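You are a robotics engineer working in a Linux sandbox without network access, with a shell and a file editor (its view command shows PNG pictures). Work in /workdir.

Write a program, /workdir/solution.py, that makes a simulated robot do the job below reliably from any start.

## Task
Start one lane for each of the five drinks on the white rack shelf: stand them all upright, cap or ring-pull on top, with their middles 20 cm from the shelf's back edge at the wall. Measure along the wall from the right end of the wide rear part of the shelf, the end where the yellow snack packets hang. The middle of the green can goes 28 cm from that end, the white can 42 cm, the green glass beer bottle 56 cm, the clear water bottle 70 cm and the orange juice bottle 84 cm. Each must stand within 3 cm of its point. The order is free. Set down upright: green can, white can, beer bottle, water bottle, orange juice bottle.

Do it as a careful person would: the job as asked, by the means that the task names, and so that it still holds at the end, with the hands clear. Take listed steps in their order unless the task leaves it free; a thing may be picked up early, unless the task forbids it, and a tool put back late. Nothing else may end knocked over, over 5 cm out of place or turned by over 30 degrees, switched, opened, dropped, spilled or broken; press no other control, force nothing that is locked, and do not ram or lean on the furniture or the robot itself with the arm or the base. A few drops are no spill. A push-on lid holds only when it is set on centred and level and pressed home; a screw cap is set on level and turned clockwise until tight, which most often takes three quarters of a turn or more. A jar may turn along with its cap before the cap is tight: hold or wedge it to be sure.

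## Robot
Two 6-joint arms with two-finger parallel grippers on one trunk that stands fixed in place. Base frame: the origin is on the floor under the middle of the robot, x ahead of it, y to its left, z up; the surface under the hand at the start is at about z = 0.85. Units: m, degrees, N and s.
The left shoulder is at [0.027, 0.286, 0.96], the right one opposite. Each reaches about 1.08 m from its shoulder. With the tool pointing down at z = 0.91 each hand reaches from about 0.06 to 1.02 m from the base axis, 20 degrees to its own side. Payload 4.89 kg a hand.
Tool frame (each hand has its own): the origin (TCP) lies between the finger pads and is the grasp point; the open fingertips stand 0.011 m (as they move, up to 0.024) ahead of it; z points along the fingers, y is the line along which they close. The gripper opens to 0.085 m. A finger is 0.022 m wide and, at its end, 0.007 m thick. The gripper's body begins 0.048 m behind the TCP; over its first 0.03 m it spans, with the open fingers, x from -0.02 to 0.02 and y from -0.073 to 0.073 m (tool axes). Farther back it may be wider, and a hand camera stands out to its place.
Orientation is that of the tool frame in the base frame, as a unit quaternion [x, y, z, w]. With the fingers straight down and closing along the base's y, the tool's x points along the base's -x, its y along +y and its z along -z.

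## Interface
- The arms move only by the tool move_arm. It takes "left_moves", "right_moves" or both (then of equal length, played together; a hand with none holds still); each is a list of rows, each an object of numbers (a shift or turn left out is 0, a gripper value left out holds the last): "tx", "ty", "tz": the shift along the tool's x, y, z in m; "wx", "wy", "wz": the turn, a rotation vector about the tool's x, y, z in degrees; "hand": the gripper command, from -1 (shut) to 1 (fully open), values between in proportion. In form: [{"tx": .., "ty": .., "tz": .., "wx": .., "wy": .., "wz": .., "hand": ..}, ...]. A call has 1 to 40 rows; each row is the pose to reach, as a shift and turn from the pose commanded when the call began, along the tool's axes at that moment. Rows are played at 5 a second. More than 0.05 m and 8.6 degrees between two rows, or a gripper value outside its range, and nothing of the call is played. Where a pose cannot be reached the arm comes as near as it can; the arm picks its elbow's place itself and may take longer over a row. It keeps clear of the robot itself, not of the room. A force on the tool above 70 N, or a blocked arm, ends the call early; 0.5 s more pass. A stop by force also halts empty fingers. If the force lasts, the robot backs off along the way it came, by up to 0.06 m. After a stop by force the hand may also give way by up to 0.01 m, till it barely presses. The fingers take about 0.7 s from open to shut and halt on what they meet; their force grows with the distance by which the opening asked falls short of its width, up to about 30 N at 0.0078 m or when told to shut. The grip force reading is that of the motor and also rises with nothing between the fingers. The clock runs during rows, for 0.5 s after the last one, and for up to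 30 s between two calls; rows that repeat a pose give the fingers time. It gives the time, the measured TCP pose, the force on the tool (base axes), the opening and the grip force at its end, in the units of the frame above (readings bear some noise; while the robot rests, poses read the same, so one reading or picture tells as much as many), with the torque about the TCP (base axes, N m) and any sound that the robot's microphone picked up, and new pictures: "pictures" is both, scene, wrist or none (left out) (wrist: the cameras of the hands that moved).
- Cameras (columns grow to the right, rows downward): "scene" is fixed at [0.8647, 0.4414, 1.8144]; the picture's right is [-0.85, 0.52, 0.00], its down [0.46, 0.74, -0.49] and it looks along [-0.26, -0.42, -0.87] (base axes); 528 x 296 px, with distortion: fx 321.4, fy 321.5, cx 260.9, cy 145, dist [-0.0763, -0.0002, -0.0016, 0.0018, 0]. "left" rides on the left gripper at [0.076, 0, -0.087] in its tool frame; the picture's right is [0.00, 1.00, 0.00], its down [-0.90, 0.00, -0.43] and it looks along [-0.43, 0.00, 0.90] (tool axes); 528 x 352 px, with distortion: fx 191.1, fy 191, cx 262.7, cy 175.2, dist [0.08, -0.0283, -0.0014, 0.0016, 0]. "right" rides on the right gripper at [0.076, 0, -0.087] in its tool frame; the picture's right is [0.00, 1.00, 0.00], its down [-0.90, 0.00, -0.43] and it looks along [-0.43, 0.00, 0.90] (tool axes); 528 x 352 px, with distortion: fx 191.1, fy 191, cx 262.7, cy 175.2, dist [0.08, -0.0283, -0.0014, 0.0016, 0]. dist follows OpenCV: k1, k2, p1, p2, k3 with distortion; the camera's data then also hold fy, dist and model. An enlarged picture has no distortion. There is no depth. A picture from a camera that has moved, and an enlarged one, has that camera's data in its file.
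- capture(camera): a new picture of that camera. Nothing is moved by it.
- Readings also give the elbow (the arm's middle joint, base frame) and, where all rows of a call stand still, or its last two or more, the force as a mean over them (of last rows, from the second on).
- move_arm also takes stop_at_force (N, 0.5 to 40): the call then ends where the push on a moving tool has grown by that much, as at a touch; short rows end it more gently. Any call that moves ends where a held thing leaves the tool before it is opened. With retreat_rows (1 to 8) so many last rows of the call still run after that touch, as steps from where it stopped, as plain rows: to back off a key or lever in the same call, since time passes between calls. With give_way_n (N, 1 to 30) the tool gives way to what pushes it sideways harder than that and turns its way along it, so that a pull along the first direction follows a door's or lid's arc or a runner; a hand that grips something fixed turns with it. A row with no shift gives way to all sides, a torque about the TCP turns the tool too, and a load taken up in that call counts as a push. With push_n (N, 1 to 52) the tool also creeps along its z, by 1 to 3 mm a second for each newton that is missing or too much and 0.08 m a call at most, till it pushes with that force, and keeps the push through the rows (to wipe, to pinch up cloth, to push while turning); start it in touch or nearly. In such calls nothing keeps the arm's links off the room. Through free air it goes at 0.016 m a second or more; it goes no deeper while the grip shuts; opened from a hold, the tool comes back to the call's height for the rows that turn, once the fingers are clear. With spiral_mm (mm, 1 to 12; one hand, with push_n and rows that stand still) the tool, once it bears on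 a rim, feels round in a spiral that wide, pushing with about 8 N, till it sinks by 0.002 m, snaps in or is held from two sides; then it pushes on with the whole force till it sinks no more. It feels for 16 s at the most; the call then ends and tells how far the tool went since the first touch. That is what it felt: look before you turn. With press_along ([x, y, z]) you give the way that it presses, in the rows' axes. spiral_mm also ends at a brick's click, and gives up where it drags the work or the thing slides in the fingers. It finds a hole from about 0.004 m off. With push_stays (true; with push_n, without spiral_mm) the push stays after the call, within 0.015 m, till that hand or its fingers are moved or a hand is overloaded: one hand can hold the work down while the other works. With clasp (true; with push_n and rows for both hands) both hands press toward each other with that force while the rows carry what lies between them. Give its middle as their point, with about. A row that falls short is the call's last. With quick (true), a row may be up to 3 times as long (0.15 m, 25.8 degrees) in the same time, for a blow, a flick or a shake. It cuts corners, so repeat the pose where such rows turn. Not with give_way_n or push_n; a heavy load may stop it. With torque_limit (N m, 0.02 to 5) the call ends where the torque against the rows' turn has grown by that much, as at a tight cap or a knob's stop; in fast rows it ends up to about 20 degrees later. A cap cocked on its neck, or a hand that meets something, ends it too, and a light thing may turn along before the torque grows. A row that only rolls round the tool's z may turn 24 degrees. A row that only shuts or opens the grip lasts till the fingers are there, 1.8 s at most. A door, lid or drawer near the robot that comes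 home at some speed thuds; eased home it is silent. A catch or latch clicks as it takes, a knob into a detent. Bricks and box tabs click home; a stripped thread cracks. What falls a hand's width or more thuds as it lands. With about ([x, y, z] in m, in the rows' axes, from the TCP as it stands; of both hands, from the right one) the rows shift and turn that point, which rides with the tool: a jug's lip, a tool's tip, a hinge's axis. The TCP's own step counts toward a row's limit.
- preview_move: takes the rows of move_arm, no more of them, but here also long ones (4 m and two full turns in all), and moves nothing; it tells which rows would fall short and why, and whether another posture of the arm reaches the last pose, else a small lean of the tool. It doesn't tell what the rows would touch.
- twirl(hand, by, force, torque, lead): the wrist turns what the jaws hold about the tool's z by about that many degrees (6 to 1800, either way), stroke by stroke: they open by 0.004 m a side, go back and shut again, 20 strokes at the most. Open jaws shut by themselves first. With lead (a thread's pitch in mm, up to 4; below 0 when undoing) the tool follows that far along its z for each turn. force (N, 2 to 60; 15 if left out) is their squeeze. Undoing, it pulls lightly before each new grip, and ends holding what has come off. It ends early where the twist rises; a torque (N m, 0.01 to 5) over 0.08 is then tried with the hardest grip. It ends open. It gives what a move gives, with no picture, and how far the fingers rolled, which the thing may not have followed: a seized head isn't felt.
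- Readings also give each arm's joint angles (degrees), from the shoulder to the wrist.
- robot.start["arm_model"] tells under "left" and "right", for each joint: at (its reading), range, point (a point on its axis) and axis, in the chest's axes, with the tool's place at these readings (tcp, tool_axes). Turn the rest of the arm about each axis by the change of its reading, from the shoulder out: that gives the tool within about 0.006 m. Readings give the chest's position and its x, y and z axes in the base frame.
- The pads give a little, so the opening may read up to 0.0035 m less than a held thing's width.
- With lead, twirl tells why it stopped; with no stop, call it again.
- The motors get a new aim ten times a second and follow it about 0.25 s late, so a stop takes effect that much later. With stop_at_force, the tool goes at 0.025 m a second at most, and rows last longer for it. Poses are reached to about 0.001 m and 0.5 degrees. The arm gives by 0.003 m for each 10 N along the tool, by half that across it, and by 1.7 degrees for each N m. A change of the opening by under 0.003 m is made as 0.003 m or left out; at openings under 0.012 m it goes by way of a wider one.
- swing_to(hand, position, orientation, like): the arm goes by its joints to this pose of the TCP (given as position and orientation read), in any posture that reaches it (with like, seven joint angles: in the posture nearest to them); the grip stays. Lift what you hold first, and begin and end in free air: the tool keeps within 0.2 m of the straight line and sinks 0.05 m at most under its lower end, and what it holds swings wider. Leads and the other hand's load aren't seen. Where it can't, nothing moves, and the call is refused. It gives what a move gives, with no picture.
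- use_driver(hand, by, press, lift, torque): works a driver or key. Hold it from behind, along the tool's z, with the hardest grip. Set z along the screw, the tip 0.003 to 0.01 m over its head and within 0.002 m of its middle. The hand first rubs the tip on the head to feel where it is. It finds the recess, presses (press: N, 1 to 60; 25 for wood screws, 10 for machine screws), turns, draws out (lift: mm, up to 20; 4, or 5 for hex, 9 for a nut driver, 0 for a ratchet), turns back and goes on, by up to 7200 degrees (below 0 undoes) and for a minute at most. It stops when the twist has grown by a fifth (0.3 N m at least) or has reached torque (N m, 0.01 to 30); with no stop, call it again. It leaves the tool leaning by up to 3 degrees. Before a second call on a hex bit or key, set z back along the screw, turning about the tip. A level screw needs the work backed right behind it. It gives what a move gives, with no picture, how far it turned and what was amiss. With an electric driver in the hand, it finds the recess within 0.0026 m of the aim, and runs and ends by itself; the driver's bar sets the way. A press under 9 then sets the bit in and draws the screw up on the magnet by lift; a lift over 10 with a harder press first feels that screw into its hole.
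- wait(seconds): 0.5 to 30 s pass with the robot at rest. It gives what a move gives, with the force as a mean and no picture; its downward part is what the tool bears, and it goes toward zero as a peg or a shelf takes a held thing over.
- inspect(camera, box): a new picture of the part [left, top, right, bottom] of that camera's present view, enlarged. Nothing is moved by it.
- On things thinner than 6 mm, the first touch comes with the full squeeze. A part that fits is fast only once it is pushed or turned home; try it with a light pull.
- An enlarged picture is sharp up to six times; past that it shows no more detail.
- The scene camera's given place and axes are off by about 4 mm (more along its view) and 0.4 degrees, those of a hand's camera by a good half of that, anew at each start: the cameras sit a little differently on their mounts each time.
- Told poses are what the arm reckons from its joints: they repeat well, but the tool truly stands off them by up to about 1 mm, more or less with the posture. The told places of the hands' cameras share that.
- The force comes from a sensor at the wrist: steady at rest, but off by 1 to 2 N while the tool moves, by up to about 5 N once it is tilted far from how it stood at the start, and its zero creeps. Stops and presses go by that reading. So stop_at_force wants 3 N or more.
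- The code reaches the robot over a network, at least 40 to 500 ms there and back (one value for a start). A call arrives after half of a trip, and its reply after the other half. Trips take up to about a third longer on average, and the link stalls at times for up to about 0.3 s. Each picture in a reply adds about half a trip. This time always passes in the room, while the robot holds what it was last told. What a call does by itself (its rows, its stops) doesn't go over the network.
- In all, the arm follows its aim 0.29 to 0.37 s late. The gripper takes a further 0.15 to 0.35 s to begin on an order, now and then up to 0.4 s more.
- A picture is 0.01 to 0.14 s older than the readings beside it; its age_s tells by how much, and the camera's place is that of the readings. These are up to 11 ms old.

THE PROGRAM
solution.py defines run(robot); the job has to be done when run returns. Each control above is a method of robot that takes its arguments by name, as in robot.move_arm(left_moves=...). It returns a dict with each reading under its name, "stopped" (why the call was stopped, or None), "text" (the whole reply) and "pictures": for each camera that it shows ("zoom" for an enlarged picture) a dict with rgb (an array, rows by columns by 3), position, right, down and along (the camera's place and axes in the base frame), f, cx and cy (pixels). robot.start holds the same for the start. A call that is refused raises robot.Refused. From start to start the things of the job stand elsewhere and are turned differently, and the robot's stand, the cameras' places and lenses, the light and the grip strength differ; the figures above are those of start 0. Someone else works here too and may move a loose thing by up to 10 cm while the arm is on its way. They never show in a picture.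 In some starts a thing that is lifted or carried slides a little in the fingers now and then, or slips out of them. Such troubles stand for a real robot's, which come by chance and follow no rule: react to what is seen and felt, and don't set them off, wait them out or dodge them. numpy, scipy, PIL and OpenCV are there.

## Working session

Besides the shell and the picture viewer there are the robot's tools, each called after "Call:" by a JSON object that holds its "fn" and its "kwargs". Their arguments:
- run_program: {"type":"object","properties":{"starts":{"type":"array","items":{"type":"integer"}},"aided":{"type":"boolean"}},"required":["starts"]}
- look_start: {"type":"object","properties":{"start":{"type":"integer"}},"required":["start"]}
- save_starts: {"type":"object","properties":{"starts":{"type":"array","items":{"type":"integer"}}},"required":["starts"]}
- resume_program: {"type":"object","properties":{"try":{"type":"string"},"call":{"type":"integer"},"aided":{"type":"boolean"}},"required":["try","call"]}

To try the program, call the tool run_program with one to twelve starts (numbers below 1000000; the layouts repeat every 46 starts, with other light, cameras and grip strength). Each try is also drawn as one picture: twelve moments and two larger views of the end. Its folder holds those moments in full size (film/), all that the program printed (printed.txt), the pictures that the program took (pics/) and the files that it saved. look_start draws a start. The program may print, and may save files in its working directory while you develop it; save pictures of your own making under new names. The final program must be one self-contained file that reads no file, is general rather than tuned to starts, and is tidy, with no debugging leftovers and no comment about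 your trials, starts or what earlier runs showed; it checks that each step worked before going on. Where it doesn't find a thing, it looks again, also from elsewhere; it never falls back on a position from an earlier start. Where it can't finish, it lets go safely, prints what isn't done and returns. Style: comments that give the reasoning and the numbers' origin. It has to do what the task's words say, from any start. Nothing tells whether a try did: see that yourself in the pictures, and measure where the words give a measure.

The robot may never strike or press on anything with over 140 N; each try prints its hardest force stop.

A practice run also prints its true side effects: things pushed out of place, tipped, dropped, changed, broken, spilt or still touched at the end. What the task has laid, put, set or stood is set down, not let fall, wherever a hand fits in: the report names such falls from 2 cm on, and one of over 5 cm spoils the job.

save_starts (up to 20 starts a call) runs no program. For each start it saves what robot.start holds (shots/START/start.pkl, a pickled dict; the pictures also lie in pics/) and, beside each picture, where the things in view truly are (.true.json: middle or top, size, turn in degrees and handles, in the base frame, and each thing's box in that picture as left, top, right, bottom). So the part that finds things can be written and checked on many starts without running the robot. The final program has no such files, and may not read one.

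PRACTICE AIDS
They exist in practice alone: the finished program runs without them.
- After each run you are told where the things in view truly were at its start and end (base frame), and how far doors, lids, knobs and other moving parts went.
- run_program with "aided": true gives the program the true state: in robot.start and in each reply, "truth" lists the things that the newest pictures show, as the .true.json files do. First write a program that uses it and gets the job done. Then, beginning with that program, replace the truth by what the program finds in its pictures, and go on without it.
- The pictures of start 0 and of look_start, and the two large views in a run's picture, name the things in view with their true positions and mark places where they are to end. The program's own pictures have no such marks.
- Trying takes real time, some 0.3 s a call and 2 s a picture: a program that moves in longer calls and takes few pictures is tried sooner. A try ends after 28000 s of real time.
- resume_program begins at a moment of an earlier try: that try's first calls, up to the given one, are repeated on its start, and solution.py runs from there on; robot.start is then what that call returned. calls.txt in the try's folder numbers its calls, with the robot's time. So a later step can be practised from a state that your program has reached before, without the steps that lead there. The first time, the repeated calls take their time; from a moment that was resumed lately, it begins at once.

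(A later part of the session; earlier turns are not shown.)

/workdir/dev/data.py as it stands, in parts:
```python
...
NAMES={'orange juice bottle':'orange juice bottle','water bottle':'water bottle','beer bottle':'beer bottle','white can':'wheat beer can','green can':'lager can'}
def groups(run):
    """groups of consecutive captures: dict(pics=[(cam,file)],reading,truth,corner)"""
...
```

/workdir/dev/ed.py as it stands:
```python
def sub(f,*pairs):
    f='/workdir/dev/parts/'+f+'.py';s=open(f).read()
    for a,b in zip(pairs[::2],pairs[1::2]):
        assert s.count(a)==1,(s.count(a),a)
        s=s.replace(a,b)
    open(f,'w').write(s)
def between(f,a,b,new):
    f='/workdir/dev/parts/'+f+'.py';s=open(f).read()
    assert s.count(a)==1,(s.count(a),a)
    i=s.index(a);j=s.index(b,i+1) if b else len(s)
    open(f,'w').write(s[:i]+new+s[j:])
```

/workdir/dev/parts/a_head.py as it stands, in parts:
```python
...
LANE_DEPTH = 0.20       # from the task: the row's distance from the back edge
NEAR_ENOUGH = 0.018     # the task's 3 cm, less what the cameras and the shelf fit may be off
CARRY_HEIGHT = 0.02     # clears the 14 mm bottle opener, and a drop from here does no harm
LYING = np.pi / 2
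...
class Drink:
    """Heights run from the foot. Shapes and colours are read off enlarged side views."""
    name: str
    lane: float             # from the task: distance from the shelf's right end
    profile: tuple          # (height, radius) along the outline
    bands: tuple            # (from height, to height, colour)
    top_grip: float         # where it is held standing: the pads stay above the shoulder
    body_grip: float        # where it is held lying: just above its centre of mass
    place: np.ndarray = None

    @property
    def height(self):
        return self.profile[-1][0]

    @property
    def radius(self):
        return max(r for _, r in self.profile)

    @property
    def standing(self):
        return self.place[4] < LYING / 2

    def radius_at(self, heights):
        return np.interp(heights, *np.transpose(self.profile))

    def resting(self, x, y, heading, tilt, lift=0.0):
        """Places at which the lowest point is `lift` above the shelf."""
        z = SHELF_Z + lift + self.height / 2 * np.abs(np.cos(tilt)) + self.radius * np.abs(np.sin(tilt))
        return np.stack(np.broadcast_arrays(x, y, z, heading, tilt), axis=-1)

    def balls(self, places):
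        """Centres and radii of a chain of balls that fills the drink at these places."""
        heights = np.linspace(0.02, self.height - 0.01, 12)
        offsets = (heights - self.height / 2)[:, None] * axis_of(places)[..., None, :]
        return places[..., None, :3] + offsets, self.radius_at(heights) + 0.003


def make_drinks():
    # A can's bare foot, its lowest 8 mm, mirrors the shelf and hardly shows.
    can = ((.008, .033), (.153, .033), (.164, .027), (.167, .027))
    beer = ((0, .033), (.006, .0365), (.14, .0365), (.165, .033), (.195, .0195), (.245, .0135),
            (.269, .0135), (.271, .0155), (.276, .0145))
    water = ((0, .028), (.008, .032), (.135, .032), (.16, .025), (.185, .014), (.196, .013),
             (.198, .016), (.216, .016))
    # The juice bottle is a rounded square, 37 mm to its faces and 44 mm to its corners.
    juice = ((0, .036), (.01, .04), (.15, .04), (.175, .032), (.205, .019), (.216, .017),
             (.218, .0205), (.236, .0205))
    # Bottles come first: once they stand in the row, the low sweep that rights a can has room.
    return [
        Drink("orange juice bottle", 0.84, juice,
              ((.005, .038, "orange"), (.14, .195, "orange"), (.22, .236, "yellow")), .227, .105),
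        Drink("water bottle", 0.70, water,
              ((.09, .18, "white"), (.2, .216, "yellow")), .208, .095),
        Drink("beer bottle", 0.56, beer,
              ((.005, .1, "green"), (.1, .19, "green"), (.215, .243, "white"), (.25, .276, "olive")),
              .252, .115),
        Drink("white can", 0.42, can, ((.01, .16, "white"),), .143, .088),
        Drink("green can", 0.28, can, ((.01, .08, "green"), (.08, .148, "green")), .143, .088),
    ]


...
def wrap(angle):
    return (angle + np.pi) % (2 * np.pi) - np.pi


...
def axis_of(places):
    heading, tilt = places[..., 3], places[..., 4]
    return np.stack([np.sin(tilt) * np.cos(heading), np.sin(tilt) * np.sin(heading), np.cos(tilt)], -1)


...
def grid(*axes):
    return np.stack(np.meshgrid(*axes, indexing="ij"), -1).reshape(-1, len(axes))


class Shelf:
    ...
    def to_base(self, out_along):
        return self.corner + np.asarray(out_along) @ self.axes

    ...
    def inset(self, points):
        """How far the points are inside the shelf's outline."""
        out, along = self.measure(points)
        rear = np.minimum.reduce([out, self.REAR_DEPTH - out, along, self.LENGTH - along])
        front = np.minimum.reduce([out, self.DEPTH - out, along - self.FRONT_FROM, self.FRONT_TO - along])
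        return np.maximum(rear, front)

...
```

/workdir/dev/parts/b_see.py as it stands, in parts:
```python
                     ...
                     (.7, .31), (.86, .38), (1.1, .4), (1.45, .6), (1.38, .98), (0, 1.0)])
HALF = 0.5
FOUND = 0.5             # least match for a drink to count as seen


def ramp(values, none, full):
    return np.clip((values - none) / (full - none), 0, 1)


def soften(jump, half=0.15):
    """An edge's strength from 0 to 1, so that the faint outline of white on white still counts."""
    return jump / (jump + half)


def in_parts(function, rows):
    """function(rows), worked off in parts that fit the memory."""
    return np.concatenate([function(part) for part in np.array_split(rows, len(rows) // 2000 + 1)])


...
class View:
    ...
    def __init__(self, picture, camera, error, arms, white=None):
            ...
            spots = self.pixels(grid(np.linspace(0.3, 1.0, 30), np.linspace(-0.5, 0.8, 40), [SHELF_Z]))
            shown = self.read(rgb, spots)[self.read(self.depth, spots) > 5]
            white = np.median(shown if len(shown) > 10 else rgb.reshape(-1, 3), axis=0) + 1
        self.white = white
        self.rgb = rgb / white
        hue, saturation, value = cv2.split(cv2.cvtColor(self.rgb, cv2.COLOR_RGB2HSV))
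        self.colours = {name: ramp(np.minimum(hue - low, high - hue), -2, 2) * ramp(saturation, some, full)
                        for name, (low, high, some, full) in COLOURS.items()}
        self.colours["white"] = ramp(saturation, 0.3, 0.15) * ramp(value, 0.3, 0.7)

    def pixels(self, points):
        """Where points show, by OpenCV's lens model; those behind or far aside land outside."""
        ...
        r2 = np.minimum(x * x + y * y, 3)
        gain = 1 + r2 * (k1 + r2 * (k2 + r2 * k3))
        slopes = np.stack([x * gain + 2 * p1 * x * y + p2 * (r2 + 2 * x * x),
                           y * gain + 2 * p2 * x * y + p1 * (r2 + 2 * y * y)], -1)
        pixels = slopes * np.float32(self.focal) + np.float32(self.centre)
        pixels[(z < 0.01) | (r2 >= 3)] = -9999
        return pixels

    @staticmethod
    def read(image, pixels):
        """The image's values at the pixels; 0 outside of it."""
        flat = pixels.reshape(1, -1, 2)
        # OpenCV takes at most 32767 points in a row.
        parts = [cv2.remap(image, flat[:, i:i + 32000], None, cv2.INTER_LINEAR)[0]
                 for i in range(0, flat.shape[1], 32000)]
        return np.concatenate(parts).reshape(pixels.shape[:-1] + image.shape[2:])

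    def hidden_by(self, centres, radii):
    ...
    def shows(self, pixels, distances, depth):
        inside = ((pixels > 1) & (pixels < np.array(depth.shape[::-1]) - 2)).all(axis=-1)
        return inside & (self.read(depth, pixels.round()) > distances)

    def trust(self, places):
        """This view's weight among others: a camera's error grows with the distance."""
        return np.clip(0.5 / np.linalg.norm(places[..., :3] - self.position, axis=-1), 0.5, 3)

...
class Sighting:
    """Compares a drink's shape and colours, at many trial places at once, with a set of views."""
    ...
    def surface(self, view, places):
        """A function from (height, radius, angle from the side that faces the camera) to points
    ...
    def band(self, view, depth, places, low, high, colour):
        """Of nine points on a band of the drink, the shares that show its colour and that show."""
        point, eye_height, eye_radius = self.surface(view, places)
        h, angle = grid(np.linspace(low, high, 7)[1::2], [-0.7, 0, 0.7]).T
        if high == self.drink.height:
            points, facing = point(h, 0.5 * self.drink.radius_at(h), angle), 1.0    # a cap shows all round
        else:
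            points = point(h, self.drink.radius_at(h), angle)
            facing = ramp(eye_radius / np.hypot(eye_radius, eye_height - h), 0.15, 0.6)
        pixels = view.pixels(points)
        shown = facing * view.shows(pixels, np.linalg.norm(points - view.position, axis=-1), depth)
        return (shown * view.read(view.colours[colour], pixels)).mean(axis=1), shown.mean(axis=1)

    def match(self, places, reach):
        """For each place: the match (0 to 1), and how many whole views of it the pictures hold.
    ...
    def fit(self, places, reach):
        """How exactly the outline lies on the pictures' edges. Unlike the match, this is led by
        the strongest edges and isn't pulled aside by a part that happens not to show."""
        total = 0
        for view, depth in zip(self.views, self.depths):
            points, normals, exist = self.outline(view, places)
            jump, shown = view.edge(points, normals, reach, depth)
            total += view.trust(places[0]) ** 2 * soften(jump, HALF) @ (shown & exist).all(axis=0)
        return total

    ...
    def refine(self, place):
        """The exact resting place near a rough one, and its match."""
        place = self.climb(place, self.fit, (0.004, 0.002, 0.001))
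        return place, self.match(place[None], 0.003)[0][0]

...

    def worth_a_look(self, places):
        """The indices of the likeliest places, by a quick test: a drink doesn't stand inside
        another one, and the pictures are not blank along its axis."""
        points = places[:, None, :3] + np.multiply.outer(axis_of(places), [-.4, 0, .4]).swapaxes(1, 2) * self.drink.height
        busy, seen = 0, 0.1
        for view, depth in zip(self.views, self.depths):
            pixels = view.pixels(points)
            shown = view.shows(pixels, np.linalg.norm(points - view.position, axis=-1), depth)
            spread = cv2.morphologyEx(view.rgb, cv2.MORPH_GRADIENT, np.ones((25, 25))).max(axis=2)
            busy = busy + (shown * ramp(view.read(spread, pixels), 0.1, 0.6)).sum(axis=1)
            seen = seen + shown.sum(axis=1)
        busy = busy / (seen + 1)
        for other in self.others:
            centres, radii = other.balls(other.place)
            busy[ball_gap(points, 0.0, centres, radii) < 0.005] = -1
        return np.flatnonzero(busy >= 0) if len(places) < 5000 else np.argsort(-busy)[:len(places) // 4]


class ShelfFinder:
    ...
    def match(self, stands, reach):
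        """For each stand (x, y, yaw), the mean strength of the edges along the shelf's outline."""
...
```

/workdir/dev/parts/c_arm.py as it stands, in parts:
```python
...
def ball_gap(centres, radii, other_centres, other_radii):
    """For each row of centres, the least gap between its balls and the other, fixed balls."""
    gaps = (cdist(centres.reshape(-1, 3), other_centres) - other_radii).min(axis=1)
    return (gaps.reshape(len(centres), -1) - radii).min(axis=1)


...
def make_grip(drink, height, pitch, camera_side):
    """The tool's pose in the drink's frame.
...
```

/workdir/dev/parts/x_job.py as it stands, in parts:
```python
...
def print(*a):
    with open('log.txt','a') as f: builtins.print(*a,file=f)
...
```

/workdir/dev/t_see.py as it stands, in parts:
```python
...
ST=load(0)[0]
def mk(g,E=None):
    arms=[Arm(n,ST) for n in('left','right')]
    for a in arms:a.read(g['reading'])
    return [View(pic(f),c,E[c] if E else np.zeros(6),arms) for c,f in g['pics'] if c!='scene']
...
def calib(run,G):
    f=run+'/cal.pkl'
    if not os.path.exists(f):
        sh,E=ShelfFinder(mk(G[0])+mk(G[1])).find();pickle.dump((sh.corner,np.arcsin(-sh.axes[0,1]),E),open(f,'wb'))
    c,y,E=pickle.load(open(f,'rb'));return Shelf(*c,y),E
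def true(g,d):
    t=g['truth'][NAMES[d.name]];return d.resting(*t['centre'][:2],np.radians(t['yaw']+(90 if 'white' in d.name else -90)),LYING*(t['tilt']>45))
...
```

View /tmp/z.png

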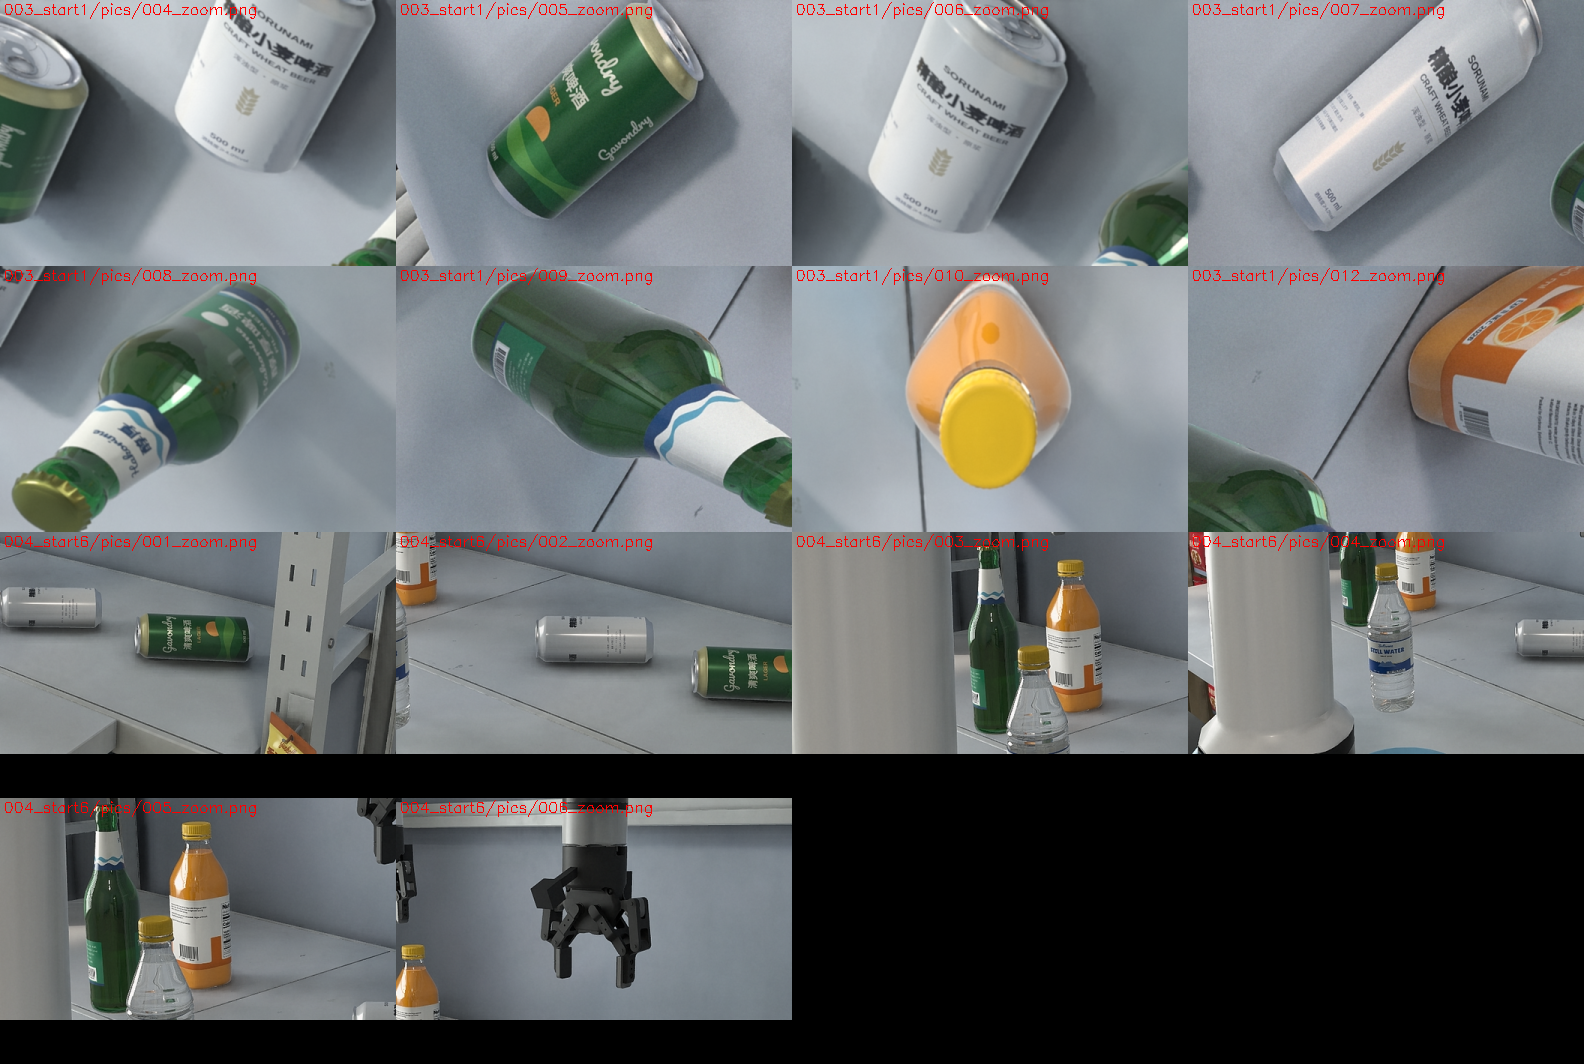

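```bash
cd /workdir/dev && cat > t_mark.py <<'E'
from t_see import *
def prof(S,place,fn):
    H=np.arange(0.004,0.172,0.004);A=np.linspace(-1.1,1.1,15)
    h,a=grid(H,A).T
    tot=0;w=1e-6
    for v,depth in zip(S.views,S.depths):
        point,eh,er=S.surface(v,place[None])
        P=point(h,S.drink.radius_at(h),a)[0];px=v.pixels(P)
        sh=v.shows(px,np.linalg.norm(P-v.position,axis=-1),depth).reshape(len(H),-1).all(0)*v.trust(place)**2*ramp(er/np.hypot(er,eh-.08),.15,.6)[0]
        val=v.read(fn(v),px).reshape(len(H),-1)
        tot=tot+val@sh;w+=sh.sum()
    return H,tot/w,w
import matplotlib
E
python3 -c "import matplotlib" ; sed -i '$d' t_mark.py; cat >> t_mark.py <<'E'
rows=[]
for run in sorted(glob.glob('../runs/006_*')):
    G=groups(run);sh,E=calib(run,G)
    for tag,V,g in (('survey',mk(G[0],E)+mk(G[1],E)+mk(G[2],E),G[2]),('end',mk(G[-1],E),G[-1])):
        D=make_drinks()
        for d in D: d.place=true(g,d)
        for d in D[3:]:
            S=Sighting(d,V,D);p,m=S.refine(d.place)
            H,pr,w=prof(S,p,(lambda v:v.colours['gold']) if 'green' in d.name else (lambda v:v.rgb.mean(2)))
            rows.append((d.name,tag,run[-2:],w,pr))
print(' '*22,' '.join(f'{1000*h:3.0f}' for h in H))
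for r in sorted(rows,key=lambda r:r[:2]): print(r[0][:5],r[1][:3],r[2],f'{r[3]:9.0f}',' '.join(f'{100*x:3.0f}' for x in r[4]))
E
python3 t_mark.py; grep -n -B6 -A8 "left the tool" ../runs/006_start2/log.txt | cut -c1-260
```

```text
                         4   8  12  16  20  24  28  32  36  40  44  48  52  56  60  64  68  72  76  80  84  88  92  96 100 104 108 112 116 120 124 128 132 136 140 144 148 152 156 160 164 168
green end t1        10   0   0   0   0   0   0   0   0   0   0   2   5  10  19  28  25  21  17  10   3   0   0   0   0   0   0   0   0   0   0   0   0   0   0   0   0   6  35  84  87  47  12
green end 12        10   0   0   0   0   0   0   0   0   0   0   1   4  10  21  27  25  21  18  10   1   0   0   0   0   0   0   0   0   0   0   0   0   0   0   0   0   1  18  73  76  38   5
green end 13        10   0   0   0   0   0   0   0   0   0   0   1   4   9  23  28  25  22  12   1   0   0   0   0   0   0   0   0   0   0   0   0   0   0   0   0   0   3  30  83  81  34   1
green end 14        11   0   0   0   0   0   0   0   0   0   0   2   5  16  24  24  24  23  14   2   0   0   0   0   0   0   0   0   0   0   0   0   0   0   0   0   1  14  67  96  91  34   3
green end t2        10   0   0   0   0   0   0   0   0   0   0   1   5  12  26  31  27  25  18   6   0   0   0   0   0   0   0   0   0   0   0   0   0   0   0   0   0   6  51  97  91  44   6
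green end t4        11   0   0   0   0   0   0   0   0   0   0   2   6  12  24  27  25  25  15   3   0   0   0   0   0   0   0   0   0   0   0   0   0   0   0   0   0   5  40  89  87  37   6
green end t6        11   0   0   0   0   0   0   0   0   0   0   4  11  20  27  29  27  23  13   3   0   0   0   0   0   0   0   0   0   0   0   0   0   0   0   0   1  16  62  86  76  21   1
green end t8        10   0   0   0   0   0   0   0   0   0   0   1   4  12  23  24  24  21  11   2   0   0   0   0   0   0   0   0   0   0   0   0   0   0   0   0   0   7  52  92  89  32   2
green sur t1        30   0   0   0   0   0   0   0   0   0   1   2   4   8  23  16  12  13   8   0   0   0   0   0   0   0   0   0   0   0   0   0   0   0   0   1  12  25  67  86  65  16   0
green sur 12        29   0   0   0   0   0   0   0   0   0   1   3   4  10  21  13  12  11   0   0   0   0   0   0   0   0   0   0   0   0   0   0   0   0   0   0   3  13  71  88  61   1   0
green sur 13        42   0   0   0   0   0   0   0   0   0   0   0   2  14  20  12  14  14   3   0   0   0   0   0   0   0   0   0   0   0   0   0   0   0   0   0   1  23  88  97  87   8   0
green sur 14        29   0   0   0   0   0   0   0   0   0   0   0   3  17  14  11  17  13   2   0   0   0   0   0   0   0   0   0   0   0   0   0   0   0   0   0   1  17  78  95  85  12   1
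green sur t2        26   0   0   0   0   0   0   0   0   0   0   0   2  12  18  11  11  16   3   0   0   0   0   0   0   0   0   0   0   0   0   0   0   0   0   0   5  37  91  98  90  16   1
green sur t4        29   0   0   0   0   0   0   0   0   0   0   0   0  14  16  11  10  15   5   1   3   0   0   1   1   0   0   0   0   0   1   0   0   0   0   0   2  28  88  98  87  14   2
green sur t6        43   0   0   0   0   0   0   0   0   0   0   0   1  19  17  12  13  16   5   0   0   0   0   0   0   0   0   0   0   0   0   0   0   0   0   0   2  45  94  97  83   8   1
green sur t8        29   0   0   0   0   0   0   0   0   0   0   0   2  14  17  10  11  14   3   0   0   0   0   0   0   0   0   0   0   0   0   0   0   0   0   1   2  34  82  96  89  22   5
white end t1        11  83  85  89  94  97 100 102 105 107 108 110 111 112 112 112 113 113 114 115 115 115 114 113 111 108 102  95  90  92  99 105 109 111 112 114 115 116 119 123 123 112  99
white end 12        11  86  89  94 100 104 107 110 113 115 117 119 120 121 121 121 121 122 122 123 124 124 123 122 121 118 112 101  92  93 106 115 119 122 124 125 125 126 128 132 131 114  96
white end 13        10  74  79  87  94  98 100 103 105 107 108 109 110 111 111 111 111 112 113 114 114 114 113 113 112 110 106  98  91  94 102 109 111 113 114 115 115 116 118 120 119 108  94
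white end 14        11  78  83  88  92  95  98 100 103 105 106 108 109 110 110 109 109 110 110 111 112 112 112 111 110 107 100  91  88  94 103 108 110 112 113 113 113 114 116 118 116 103  89
white end t2        11  86  92 100 108 113 117 120 122 124 126 128 129 130 130 130 130 131 131 132 133 133 132 131 131 128 121 111 105 109 120 128 132 134 136 136 137 138 140 144 141 125 107
white end t4        11  84  91 100 106 109 112 115 117 119 121 122 123 124 124 124 125 126 127 127 128 127 127 126 125 121 114 105 101 108 120 124 127 130 131 131 132 134 137 140 136 115  96
white end t6        11  83  88  95 100 104 106 109 111 113 114 115 116 117 117 117 117 118 119 120 120 119 119 118 116 112 105  99  97 102 110 115 118 119 121 121 122 123 125 126 122 107  91
white end t8        10  80  87  96 103 107 110 113 115 117 119 119 121 121 121 121 122 123 124 124 125 125 124 124 123 120 114 104  98 103 115 121 123 126 128 129 129 131 132 134 131 114  99
white sur t1        53 103 105 117 125 126 126 128 129 129 128 128 127 127 127 126 125 126 127 128 128 128 127 125 125 121 115 111  97  98 115 122 119 122 125 124 124 123 122 120 118 110 100
white sur 12        52 106 108 123 128 127 126 129 129 130 128 128 128 127 126 125 125 126 126 127 127 127 125 123 124 119 116 108  90  93 114 118 113 118 120 119 118 117 116 117 113  99  89
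white sur 13        48  81  87  98 102 102 102 104 104 105 104 104 104 103 102 102 102 103 104 104 105 104 103 103 103  98  96  85  71  79  98  99  97 102 104 104 104 107 119 135 131 105  96
white sur 14        53  94 102 120 124 124 124 126 127 127 126 125 125 125 124 123 122 124 124 125 126 125 123 123 123 117 117 103  87  97 118 118 115 122 123 122 122 122 121 120 115 104  91
white sur t2        42  98 107 122 125 125 125 127 128 128 127 126 126 126 125 124 124 125 125 127 127 127 125 126 125 118 118 102  87 100 121 120 118 124 125 124 122 122 129 136 124 106 100
white sur t4        53  98 104 121 127 127 126 129 130 130 129 128 128 129 128 127 126 127 128 129 130 130 128 127 128 121 119 107  86  93 118 121 116 123 125 125 124 125 134 147 142 114 102
white sur t6        54  91  97 110 115 115 115 117 118 118 117 117 116 116 115 114 113 114 114 115 115 115 113 113 113 108 106  96  79  87 107 110 106 112 114 115 115 117 126 137 134 113 100
white sur t8        50  91 102 110 112 112 114 115 116 115 115 115 115 114 114 113 114 115 115 117 117 116 115 116 113 109 106  86  80 101 113 109 112 117 118 119 119 126 140 144 128 105  99
32-  t 74.2 left 19 miss [ 0.1 -0.5  0. ] 0.2 w 0.0853 F [0.3 0.9 0.2] T [-0.11, 0.02, -0.03] g 0.1 {}
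33-MOVE beer bottle right 60.0
34-  t 77.5 right 11 miss [-0.1  0.1  0.3] 0.1 w 0.0853 F [ 1.2 -1.  -0.2] T [0.15, 0.11, 0.16] g 0.1 {}
35-  t 80.5 right 10 miss [ 0.2 -0.5 -0.3] 0.1 w 0.0853 F [ 0.6 -0.8 -0.4] T [0.09, 0.03, 0.15] g 0.1 {}
36-  t 82.7 right 2 miss [-0.2  0.1  0. ] 0.0 w 0.0307 F [0.3 0.1 0.5] T [0.05, 0.19, 0.15] g 43.8 {}
37-  t 84.7 right 7 miss [ 0.1  0.2 -0.4] 0.1 w 0.0307 F [  0.6  -0.2 -11. ] T [0.01, 0.05, 0.1] g 43.9 {}
38:  t 86.9 right 29 miss [-2.951e+02  3.400e+00  1.000e-01] 3.0 w 0.0 F [ 0.4 -0.9 -0.4] T [0.12, 0.0, 0.15] g 26.0 {'stopped': 'stopped in row 8 (right hand): the held thing left the tool; the commanded pose is now the measured one'}
39-  LOOK carried beer bottle beer bottle [0.462, -0.105, 0.987] 17.0 0 [0.85, 1.125] was [ 0.435 -0.144  0.988 -1.344  0.   ]
40-  t 88.2 right 2 miss [-0.1  0.   0.1] 0.1 w 0.0 F [-0.1 -1.1 -0.5] T [0.14, -0.08, 0.15] g 25.8 {}
41-  t 90.1 right 2 miss [0. 0. 0.] 0.0 w 0.0847 F [ 0.1 -0.9 -0.2] T [0.11, -0.03, 0.14] g 0.1 {}
42-  t 92.8 right 10 miss [ 0.4  0.4 -0.2] 0.0 w 0.0847 F [ 0.9 -0.1 -0.4] T [0.03, 0.06, 0.1] g 0.0 {}
43-  LOOK left beer bottle beer bottle [0.462, -0.105, 0.987] 17.0 0 [0.85, 1.125] was [ 0.462 -0.105  0.988 -1.274  0.   ]
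44-  t 96.2 right 13 miss [-0.1  0.   0.3] 0.1 w 0.0847 F [ 0.2 -0.2 -0.2] T [0.02, 0.01, 0.05] g 0.1 {}
45-MOVE beer bottle right 60.0
46-  t 99.7 right 12 miss [ 0.1 -0.4  0.2] 0.2 w 0.0847 F [ 0.1  0.  -0.4] T [0.0, -0.03, 0.08] g 0.1 {}Traceback (most recent call last):
  File "<string>", line 1, in <module>
    import matplotlib
ModuleNotFoundError: No module named 'matplotlib'
```

```bash
cd /workdir/dev && cat > t_moved.py <<'E'
from t_see import *
from collections import defaultdict
R=defaultdict(list);F=defaultdict(list);rng=np.random.default_rng(0)
for run in sorted(glob.glob('../runs/006_*')):
    G=groups(run);sh,E=calib(run,G)
    for k,g in enumerate(G[:-1]):
        if k<3 or g['holding'] or not(len(G[k+1]['pics'])==1 and len(g['pics'])==3): continue
        D=make_drinks()
        for d in D: d.place=true(g,d)
        cam=G[k+1]['pics'][0][0];tcp=np.array(G[k+1]['reading'][cam+'_position'])
        tg=min(D,key=lambda d:np.linalg.norm(d.place[:2]-tcp[:2]))
        V=mk(g,E);V2=mk(G[k+1],E)
        for d,kind,VV in [(d,'target' if d is tg else 'other',V) for d in D]+[(tg,'in',V2)]:
            S=Sighting(d,VV,D);m0,seen=S.match(d.place[None],.003 if kind!='in' else .004)
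            p,m=S.refine(d.place)
            if kind=='in':
                p,_=Sighting(d,V,D).refine(d.place);m=S.match(p[None],.004)[0][0]
            if kind=='other' and seen<.8: R['unseen',d.name[:6]].append((m,0,seen[0]));continue
            R[kind,d.name[:6]].append((m,1000*np.linalg.norm(p[:2]-d.place[:2]),seen[0]))
            for _ in range(12 if kind!='other' else 3):
                a=rng.uniform(0,7);r=rng.uniform(.02,.1);q=d.place+[r*np.cos(a),r*np.sin(a),0,0,0]
                if any(ball_gap(*d.balls(q[None]),*o.balls(o.place))[0]<0 for o in D if o is not d): continue
                p,m=S.refine(q) if kind!='in' else (q,S.match(q[None],.004)[0][0])
                e=np.linalg.norm(p[:2]-d.place[:2])
                if e>.012: F[kind,d.name[:6]].append((m,1000*e,1000*np.linalg.norm(p[:2]-q[:2])))
for k in sorted(R):
    v=np.array(R[k]);f=np.array(F[k]).reshape(-1,3);f=f[np.argsort(-f[:,0])]
    print(k,len(v),'m',np.percentile(v[:,0],[0,10,50]),'err',np.percentile(v[:,1],[50,90,100]).round(0),'seen',v[:,2].min().round(1),'| false',len(f),f[:3].round(2).tolist(),'still',f[f[:,2]<12][:2].round(2).tolist())
E
time python3 t_moved.py
```

```text
('in', 'beer b') 9 m [0.36 0.47 0.51] err [2. 3. 4.] seen 0.9 | false 104 [[0.45, 23.82, 0.0], [0.44, 23.36, 0.0], [0.42, 21.1, 0.0]] still [[0.45, 23.82, 0.0], [0.44, 23.36, 0.0]]
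('in', 'green ') 8 m [0.42 0.45 0.49] err [3. 5. 6.] seen 0.5 | false 96 [[0.35, 55.14, 0.0], [0.35, 26.88, 0.0], [0.34, 58.04, 0.0]] still [[0.35, 55.14, 0.0], [0.35, 26.88, 0.0]]
('in', 'orange') 8 m [0.25 0.29 0.4 ] err [4. 5. 5.] seen 0.9 | false 92 [[0.34, 31.75, 0.0], [0.34, 30.82, 0.0], [0.23, 21.12, 0.0]] still [[0.34, 31.75, 0.0], [0.34, 30.82, 0.0]]
('in', 'water ') 8 m [0.56 0.57 0.61] err [3. 3. 4.] seen 0.8 | false 95 [[0.54, 20.97, 0.0], [0.51, 20.02, 0.0], [0.47, 24.03, 0.0]] still [[0.54, 20.97, 0.0], [0.51, 20.02, 0.0]]
('in', 'white ') 8 m [0.47 0.47 0.5 ] err [2. 4. 5.] seen 0.5 | false 94 [[0.47, 59.49, 0.0], [0.46, 83.13, 0.0], [0.45, 58.81, 0.0]] still [[0.47, 59.49, 0.0], [0.46, 83.13, 0.0]]
('other', 'beer b') 20 m [0.28 0.32 0.61] err [ 4.  6. 10.] seen 0.8 | false 51 [[0.28, 30.46, 26.25], [0.26, 26.03, 11.7], [0.26, 74.15, 17.0]] still [[0.26, 26.03, 11.7], [0.2, 28.89, 3.61]]
('other', 'green ') 24 m [0.5  0.51 0.54] err [ 5.  8. 10.] seen 1.0 | false 58 [[0.42, 13.53, 23.0], [0.4, 15.68, 18.68], [0.39, 17.47, 27.66]] still [[0.22, 28.6, 11.18], [0.21, 29.03, 10.0]]
('other', 'orange') 33 m [0.48 0.51 0.58] err [ 4.  8. 10.] seen 1.0 | false 84 [[0.51, 12.0, 30.08], [0.4, 20.62, 29.73], [0.38, 22.86, 30.53]] still [[0.26, 26.38, 7.28], [0.22, 34.55, 11.4]]
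('other', 'water ') 16 m [0.42 0.44 0.5 ] err [ 4.  6. 13.] seen 1.0 | false 40 [[0.35, 19.24, 4.12], [0.23, 59.03, 18.97], [0.23, 34.51, 15.13]] still [[0.35, 19.24, 4.12], [0.22, 64.66, 8.06]]
('other', 'white ') 32 m [0.38 0.49 0.59] err [ 4.  7. 17.] seen 1.0 | false 80 [[0.54, 18.92, 6.0], [0.52, 21.97, 16.28], [0.52, 23.48, 9.06]] still [[0.54, 18.92, 6.0], [0.52, 23.48, 9.06]]
('target', 'beer b') 9 m [0.53 0.56 0.62] err [2. 3. 4.] seen 1.5 | false 101 [[0.4, 18.96, 10.77], [0.39, 19.89, 21.38], [0.37, 19.12, 6.32]] still [[0.4, 18.96, 10.77], [0.37, 19.12, 6.32]]
('target', 'green ') 8 m [0.53 0.53 0.59] err [3. 5. 6.] seen 1.7 | false 90 [[0.43, 14.45, 28.84], [0.37, 12.39, 10.77], [0.36, 15.37, 11.0]] still [[0.37, 12.39, 10.77], [0.36, 15.37, 11.0]]
('target', 'orange') 8 m [0.47 0.52 0.56] err [4. 5. 5.] seen 1.3 | false 81 [[0.48, 16.93, 21.02], [0.48, 17.39, 16.4], [0.46, 12.46, 19.1]] still [[0.27, 25.2, 2.83], [0.23, 26.44, 7.62]]
('target', 'water ') 8 m [0.55 0.56 0.6 ] err [3. 3. 4.] seen 1.2 | false 92 [[0.43, 19.64, 12.37], [0.41, 24.28, 19.31], [0.4, 26.29, 19.42]] still [[0.2, 25.06, 8.0], [0.16, 38.48, 6.4]]
('target', 'white ') 8 m [0.59 0.6  0.63] err [2. 4. 5.] seen 1.6 | false 82 [[0.58, 59.02, 10.63], [0.52, 12.23, 22.83], [0.52, 48.67, 7.0]] still [[0.58, 59.02, 10.63], [0.52, 48.67, 7.0]]
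('unseen', 'beer b') 12 m [0.23 0.27 0.32] err [0. 0. 0.] seen 0.3 | false 0 [] still []
('unseen', 'green ') 9 m [0.17 0.17 0.18] err [0. 0. 0.] seen 0.4 | false 0 [] still []
('unseen', 'water ') 17 m [0.2  0.2  0.25] err [0. 0. 0.] seen 0.2 | false 0 [] still []
('unseen', 'white ') 1 m [0.6 0.6 0.6] err [0. 0. 0.] seen 0.8 | false 0 [] still []
real	0m14.173s
user	0m14.261s
sys	0m0.096s
```

```bash
cd /workdir/dev && cat > e1.py <<'E'
from ed import *
sub('a_head',
'''    body_grip: float        # where it is held lying: just above its centre of mass
    place''','''    body_grip: float        # where it is held lying: just above its centre of mass
    stripe: tuple = None    # (height, colour) of the print that tells a can's top from its foot
    place''',
'''    @property
    def standing(self):
        return self.place[4] < LYING / 2

''','',
'''((.01, .16, "white"),), .143, .088),''','''((.01, .16, "white"),), .143, .088, (.113, "black")),''',
'''        Drink("green can", 0.28, can, ((.01, .08, "green"), (.08, .148, "green")), .143, .088),''',
'''        Drink("green can", 0.28, can,
              ((.01, .08, "green"), (.08, .148, "green")), .143, .088, (.156, "gold")),''',
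'NEAR_ENOUGH = 0.018     # the task\'s 3 cm, less what the cameras and the shelf fit may be off\n','')
sub('b_see',
'''HALF = 0.5
FOUND = 0.5             # least match for a drink to count as seen
''','',
'''ramp(value, 0.3, 0.7)
''','''ramp(value, 0.3, 0.7)
        self.colours["black"] = 1 - value
''',
'soften(jump, HALF)','soften(jump, half=0.5)')
between('b_see','''    @staticmethod
    def climb(''','''    def worth_a_look''','''    def stripe(self, place):
        """How much more of the stripe's colour shows at its height than 14 mm above and below."""
        height, colour = self.drink.stripe
        h, angle = grid(height + np.array([-0.014, -0.003, 0.003, 0.014]), np.linspace(-1.1, 1.1, 15)).T
        total, weight = np.zeros(4), 1.0
        for view, depth in zip(self.views, self.depths):
            point, eye_height, eye_radius = self.surface(view, place[None])
            points = point(h, self.drink.radius_at(h), angle).reshape(4, -1, 3)
            pixels = view.pixels(points)
            shown = view.shows(pixels, np.linalg.norm(points - view.position, axis=-1), depth).all(axis=0)
            shown = shown * view.trust(place) * facing(eye_radius, eye_height - height)[0]
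            total += view.read(view.colours[colour], pixels) @ shown
            weight += shown.sum()
        return (total[1:3].max() - total[::3].max()) / weight

    @staticmethod
    def climb(place, score, steps, ways=None):
        """The best place nearby, reached by steps along the given ways, or else over the shelf."""
        if ways is None:
            ways = np.diag([1, 1, 0, 10, 0])[[0, 1, 3] if place[4] == LYING else [0, 1]]
        for step in steps:
            moves = grid(*[[0, -step, step]] * len(ways)) @ ways
            for _ in range(4):
                best = score(place + moves, step).argmax()
                place = place + moves[best]
                if best == 0:
                    break
        return place

    def refine(self, place, ways=None):
        """The exact place near a rough one, and its match."""
        place = self.climb(place, self.fit, (0.004, 0.002, 0.001), ways)
        match = self.match(place[None], 0.003)[0][0]
        if self.drink.stripe:
            # Shading and small print give up to 0.03, the stripe itself 0.1 or more.
            match *= 0.4 + 0.6 * ramp(self.stripe(place), 0.02, 0.12)
        return place, match

    def search(self, shelf, within=None):
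        """The best place and its match: anywhere on the shelf, or within so far of the last place."""
        drink = self.drink
        spots = shelf.to_base(grid(np.arange(0.02, shelf.DEPTH, 0.02), np.arange(0.02, shelf.LENGTH, 0.02)))
        spots = spots[shelf.inset(spots) > 0]
        if within:
            spots = spots[np.linalg.norm(spots - drink.place[:2], axis=1) < within]
        rough = [] if drink.place is None else [drink.place]
        for tilt, headings in ((0.0, [0.0]), (LYING, np.radians(np.arange(0, 360, 15)))):
            places = drink.resting(spots[:, :1], spots[:, 1:], headings, tilt).reshape(-1, 5)
            places = places[self.worth_a_look(places)]
            matches = in_parts(lambda part: self.match(part, 0.012)[0], places)
            for _ in range(4):
                best = places[matches.argmax()]
                rough.append(self.climb(best, lambda p, step: self.match(p, step)[0], (0.008, 0.004)))
                matches[(np.linalg.norm(places[:, :2] - best[:2], axis=1) < 0.03)
                        & (np.abs(axis_of(places) @ axis_of(best)) > 0.9)] = 0
        if drink.stripe:
            # Turned end for end, a can has the same outline but for its unseen foot.
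            rough += [drink.resting(*(place[:3] + drink.profile[0][0] * axis_of(place))[:2],
                                    place[3] + np.pi, np.pi - place[4]) for place in rough]
        place, match = max(map(self.refine, rough), key=lambda pair: pair[1] * (shelf.inset(pair[0]) > 0))
        place[3] = wrap(place[3])
        return place, match

    def in_hand(self, place, pivot):
        """The place of a drink held about upright, which may have slid and swung between the pads."""
        ahead = np.array([np.cos(place[3]), np.sin(place[3]), 0, 0, 0])
        swing = 5 * ((place[2] - pivot[2]) * ahead + [0, 0, 0, 0, 1])
        ways = np.array([ahead, [0, 0, 1, 0, 0], swing])
        trials = place + grid(*[np.linspace(-0.018, 0.018, 7)] * 2, np.linspace(-0.06, 0.06, 13)) @ ways
        best = trials[self.match(trials, 0.005)[0].argmax()]
        return max(self.refine(place, ways), self.refine(best, ways), key=lambda pair: pair[1])

''')
E
python3 e1.py; cat > t_hand.py <<'E'
from t_see import *
for run in sorted(glob.glob('../runs/006_*')):
    G=groups(run);sh,E=calib(run,G)
    for k,g in enumerate(G[:-1]):
        if not g['holding']: continue
        r=g['reading'];cam='left' if r['left_grip_width']<.08 else 'right'
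        if r[cam+'_grip_width']<.01: continue
        a=Arm(cam,ST);a.read(r)
        D=make_drinks()
        for d in D: d.place=true(g,d)
        d=min(D,key=lambda d:np.linalg.norm(d.place[:2]-a.pose[:2,3]))
        pitch=np.arcsin(-a.pose[2,2]);side=np.sign(a.pose[2,0])
        grip=make_grip(d,d.body_grip if 'can' in d.name else d.top_grip,pitch,side)
        P=a.pose@np.linalg.inv(grip);hd=np.arctan2(P[1,0],P[0,0]);ex=np.r_[P[:3,3],hd,0]
        t=g['truth'][NAMES[d.name]];ah=np.array([np.cos(hd),np.sin(hd),0])
        p,m=Sighting(d,mk(g,E),D).in_hand(ex,a.pose[:3,3])
        print(d.name[:6],run[-2:],f'pitch {np.degrees(pitch):.0f} {side:2.0f} true {1000*(t["centre"]-ex[:3])@ah:4.0f} {1000*(t["centre"][2]-ex[2]):4.0f} {t["tilt"]:2}  est {1000*(p-ex)[:3]@ah:4.0f} {1000*(p-ex)[2]:4.0f} {np.degrees(p[4]):5.1f} m {m:.2f}')
E
python3 t_hand.py | sort
```

```text
beer b t1 pitch 60 -1 true    0   -0  0  est   14    1  -8.3 m 0.48
orange t1 pitch 60 -1 true   -0   -2  0  est    1    0   1.4 m 0.53
water  t1 pitch 80 -1 true    1   -2  0  est    9   -1  -4.9 m 0.61Traceback (most recent call last):
  File "/workdir/dev/t_hand.py", line 16, in <module>
    p,m=Sighting(d,mk(g,E),D).in_hand(ex,a.pose[:3,3])
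        ~~~~~~~~~~~~~~~~~~~~~~~~~~~~~^^^^^^^^^^^^^^^^^
  File "<string>", line 460, in in_hand
  File "<string>", line 425, in refine
  File "<string>", line 400, in stripe
NameError: name 'facing' is not defined
```

```bash
cd /workdir/dev && cat > e1.py <<'E'
from ed import *
sub('b_see',
'''def in_parts(''','''def facing(across, along):
    """How well a drink's wall shows to a camera that far across and along its axis, from 0 to 1."""
    return ramp(across / np.hypot(across, along), 0.15, 0.6)


def in_parts(''',
'''            points, facing = point(h, 0.5 * self.drink.radius_at(h), angle), 1.0    # a cap shows all round
        else:
            points = point(h, self.drink.radius_at(h), angle)
            facing = ramp(eye_radius / np.hypot(eye_radius, eye_height - h), 0.15, 0.6)
''','''            points, weight = point(h, 0.5 * self.drink.radius_at(h), angle), 1.0    # a cap shows all round
        else:
            points, weight = point(h, self.drink.radius_at(h), angle), facing(eye_radius, eye_height - h)
''','shown = facing * view.shows','shown = weight * view.shows')
E
python3 e1.py;python3 t_hand.py | sort
```

```text
beer b 12 pitch 60 -1 true   -1   -9  1  est    8  -11   2.6 m 0.56
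beer b 13 pitch 60 -1 true    2   -3  1  est    3   -6  -4.9 m 0.58
beer b 14 pitch 60 -1 true   -3   -4  1  est   -3   -2  -9.7 m 0.40
beer b t1 pitch 60 -1 true    0   -0  0  est   14    1  -8.3 m 0.48
beer b t2 pitch 60 -1 true    1   -1  0  est    2    2   0.0 m 0.57
beer b t4 pitch 60 -1 true    1   -1  0  est    5    0   0.6 m 0.64
beer b t6 pitch 60 -1 true   -0    0  0  est   19    2 -18.6 m 0.53
beer b t8 pitch 60 -1 true   -0   -1  0  est    7   -5   2.9 m 0.64
green  12 pitch 25 -1 true    1   -3  5  est    4    0  -3.4 m 0.63
green  13 pitch 25 -1 true    4    4  5  est    7    7   4.0 m 0.61
green  14 pitch 25 -1 true   -0    1  0  est    2    1  -1.1 m 0.59
green  t1 pitch 25 -1 true    0   -4  6  est    3   -3  -2.6 m 0.61
green  t2 pitch 25 -1 true    0   -5  1  est    1   -5  -4.3 m 0.62
green  t4 pitch 25 -1 true   -0   -1  0  est    4   -1   1.4 m 0.68
green  t6 pitch 25 -1 true   -0   -0  0  est   -9    2  -9.2 m 0.53
green  t8 pitch 25 -1 true    0    0  0  est    2    2  -0.9 m 0.55
orange 12 pitch 60 -1 true   -1   -1  1  est    2    0  -1.4 m 0.54
orange 13 pitch 60 -1 true   -1   -1  0  est    2  -12   0.6 m 0.52
orange 14 pitch 60 -1 true    1   -1  0  est   -1    0  -0.6 m 0.62
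orange t1 pitch 60 -1 true   -0   -2  0  est    1    0   1.4 m 0.53
orange t2 pitch 60 -1 true    1   -2  1  est    0   -9   0.0 m 0.46
orange t4 pitch 80 -1 true   -1   -1  0  est   -1    2  -0.9 m 0.54
orange t6 pitch 80 -1 true    1   -1  1  est    9    0  -8.9 m 0.51
orange t8 pitch 60 -1 true   -1   -2  0  est    1   -1   0.0 m 0.60
water  12 pitch 60 -1 true   -1   -1  0  est   15   -3  -4.6 m 0.62
water  13 pitch 60 -1 true    1   -2  0  est   24   -6  -0.9 m 0.64
water  14 pitch 60 -1 true    1   -2  0  est    4   -2  -0.0 m 0.69
water  t1 pitch 80 -1 true    1   -2  0  est    9   -1  -4.9 m 0.61
water  t2 pitch 60 -1 true    0   -2  0  est    7    2  -8.3 m 0.59
water  t4 pitch 60 -1 true    0   -2  1  est   15   -4  -4.3 m 0.65
water  t6 pitch 45 -1 true    0   -2  0  est   26   -2  -4.9 m 0.65
water  t8 pitch 60 -1 true    0   -2  1  est   11   -1  -3.7 m 0.71
white  12 pitch 25 -1 true    1   -1  0  est   -3   -1  -8.0 m 0.26
white  13 pitch 25 -1 true    4    3  2  est    2    7  -0.6 m 0.30
white  14 pitch 25 -1 true    0   -1  1  est   -6   -9 -17.2 m 0.24
white  t1 pitch 25 -1 true   -1   -1  1  est   -1   -5  -4.6 m 0.22
white  t2 pitch 25 -1 true    1   -0  1  est    1   -5  -7.4 m 0.26
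white  t4 pitch 25 -1 true    0   -8  6  est    9   -8  -1.1 m 0.61
white  t6 pitch 25 -1 true    1   -1  0  est   -2   -3   1.1 m 0.32
white  t8 pitch 25 -1 true    1   -0  0  est    1    3   0.3 m 0.31
```

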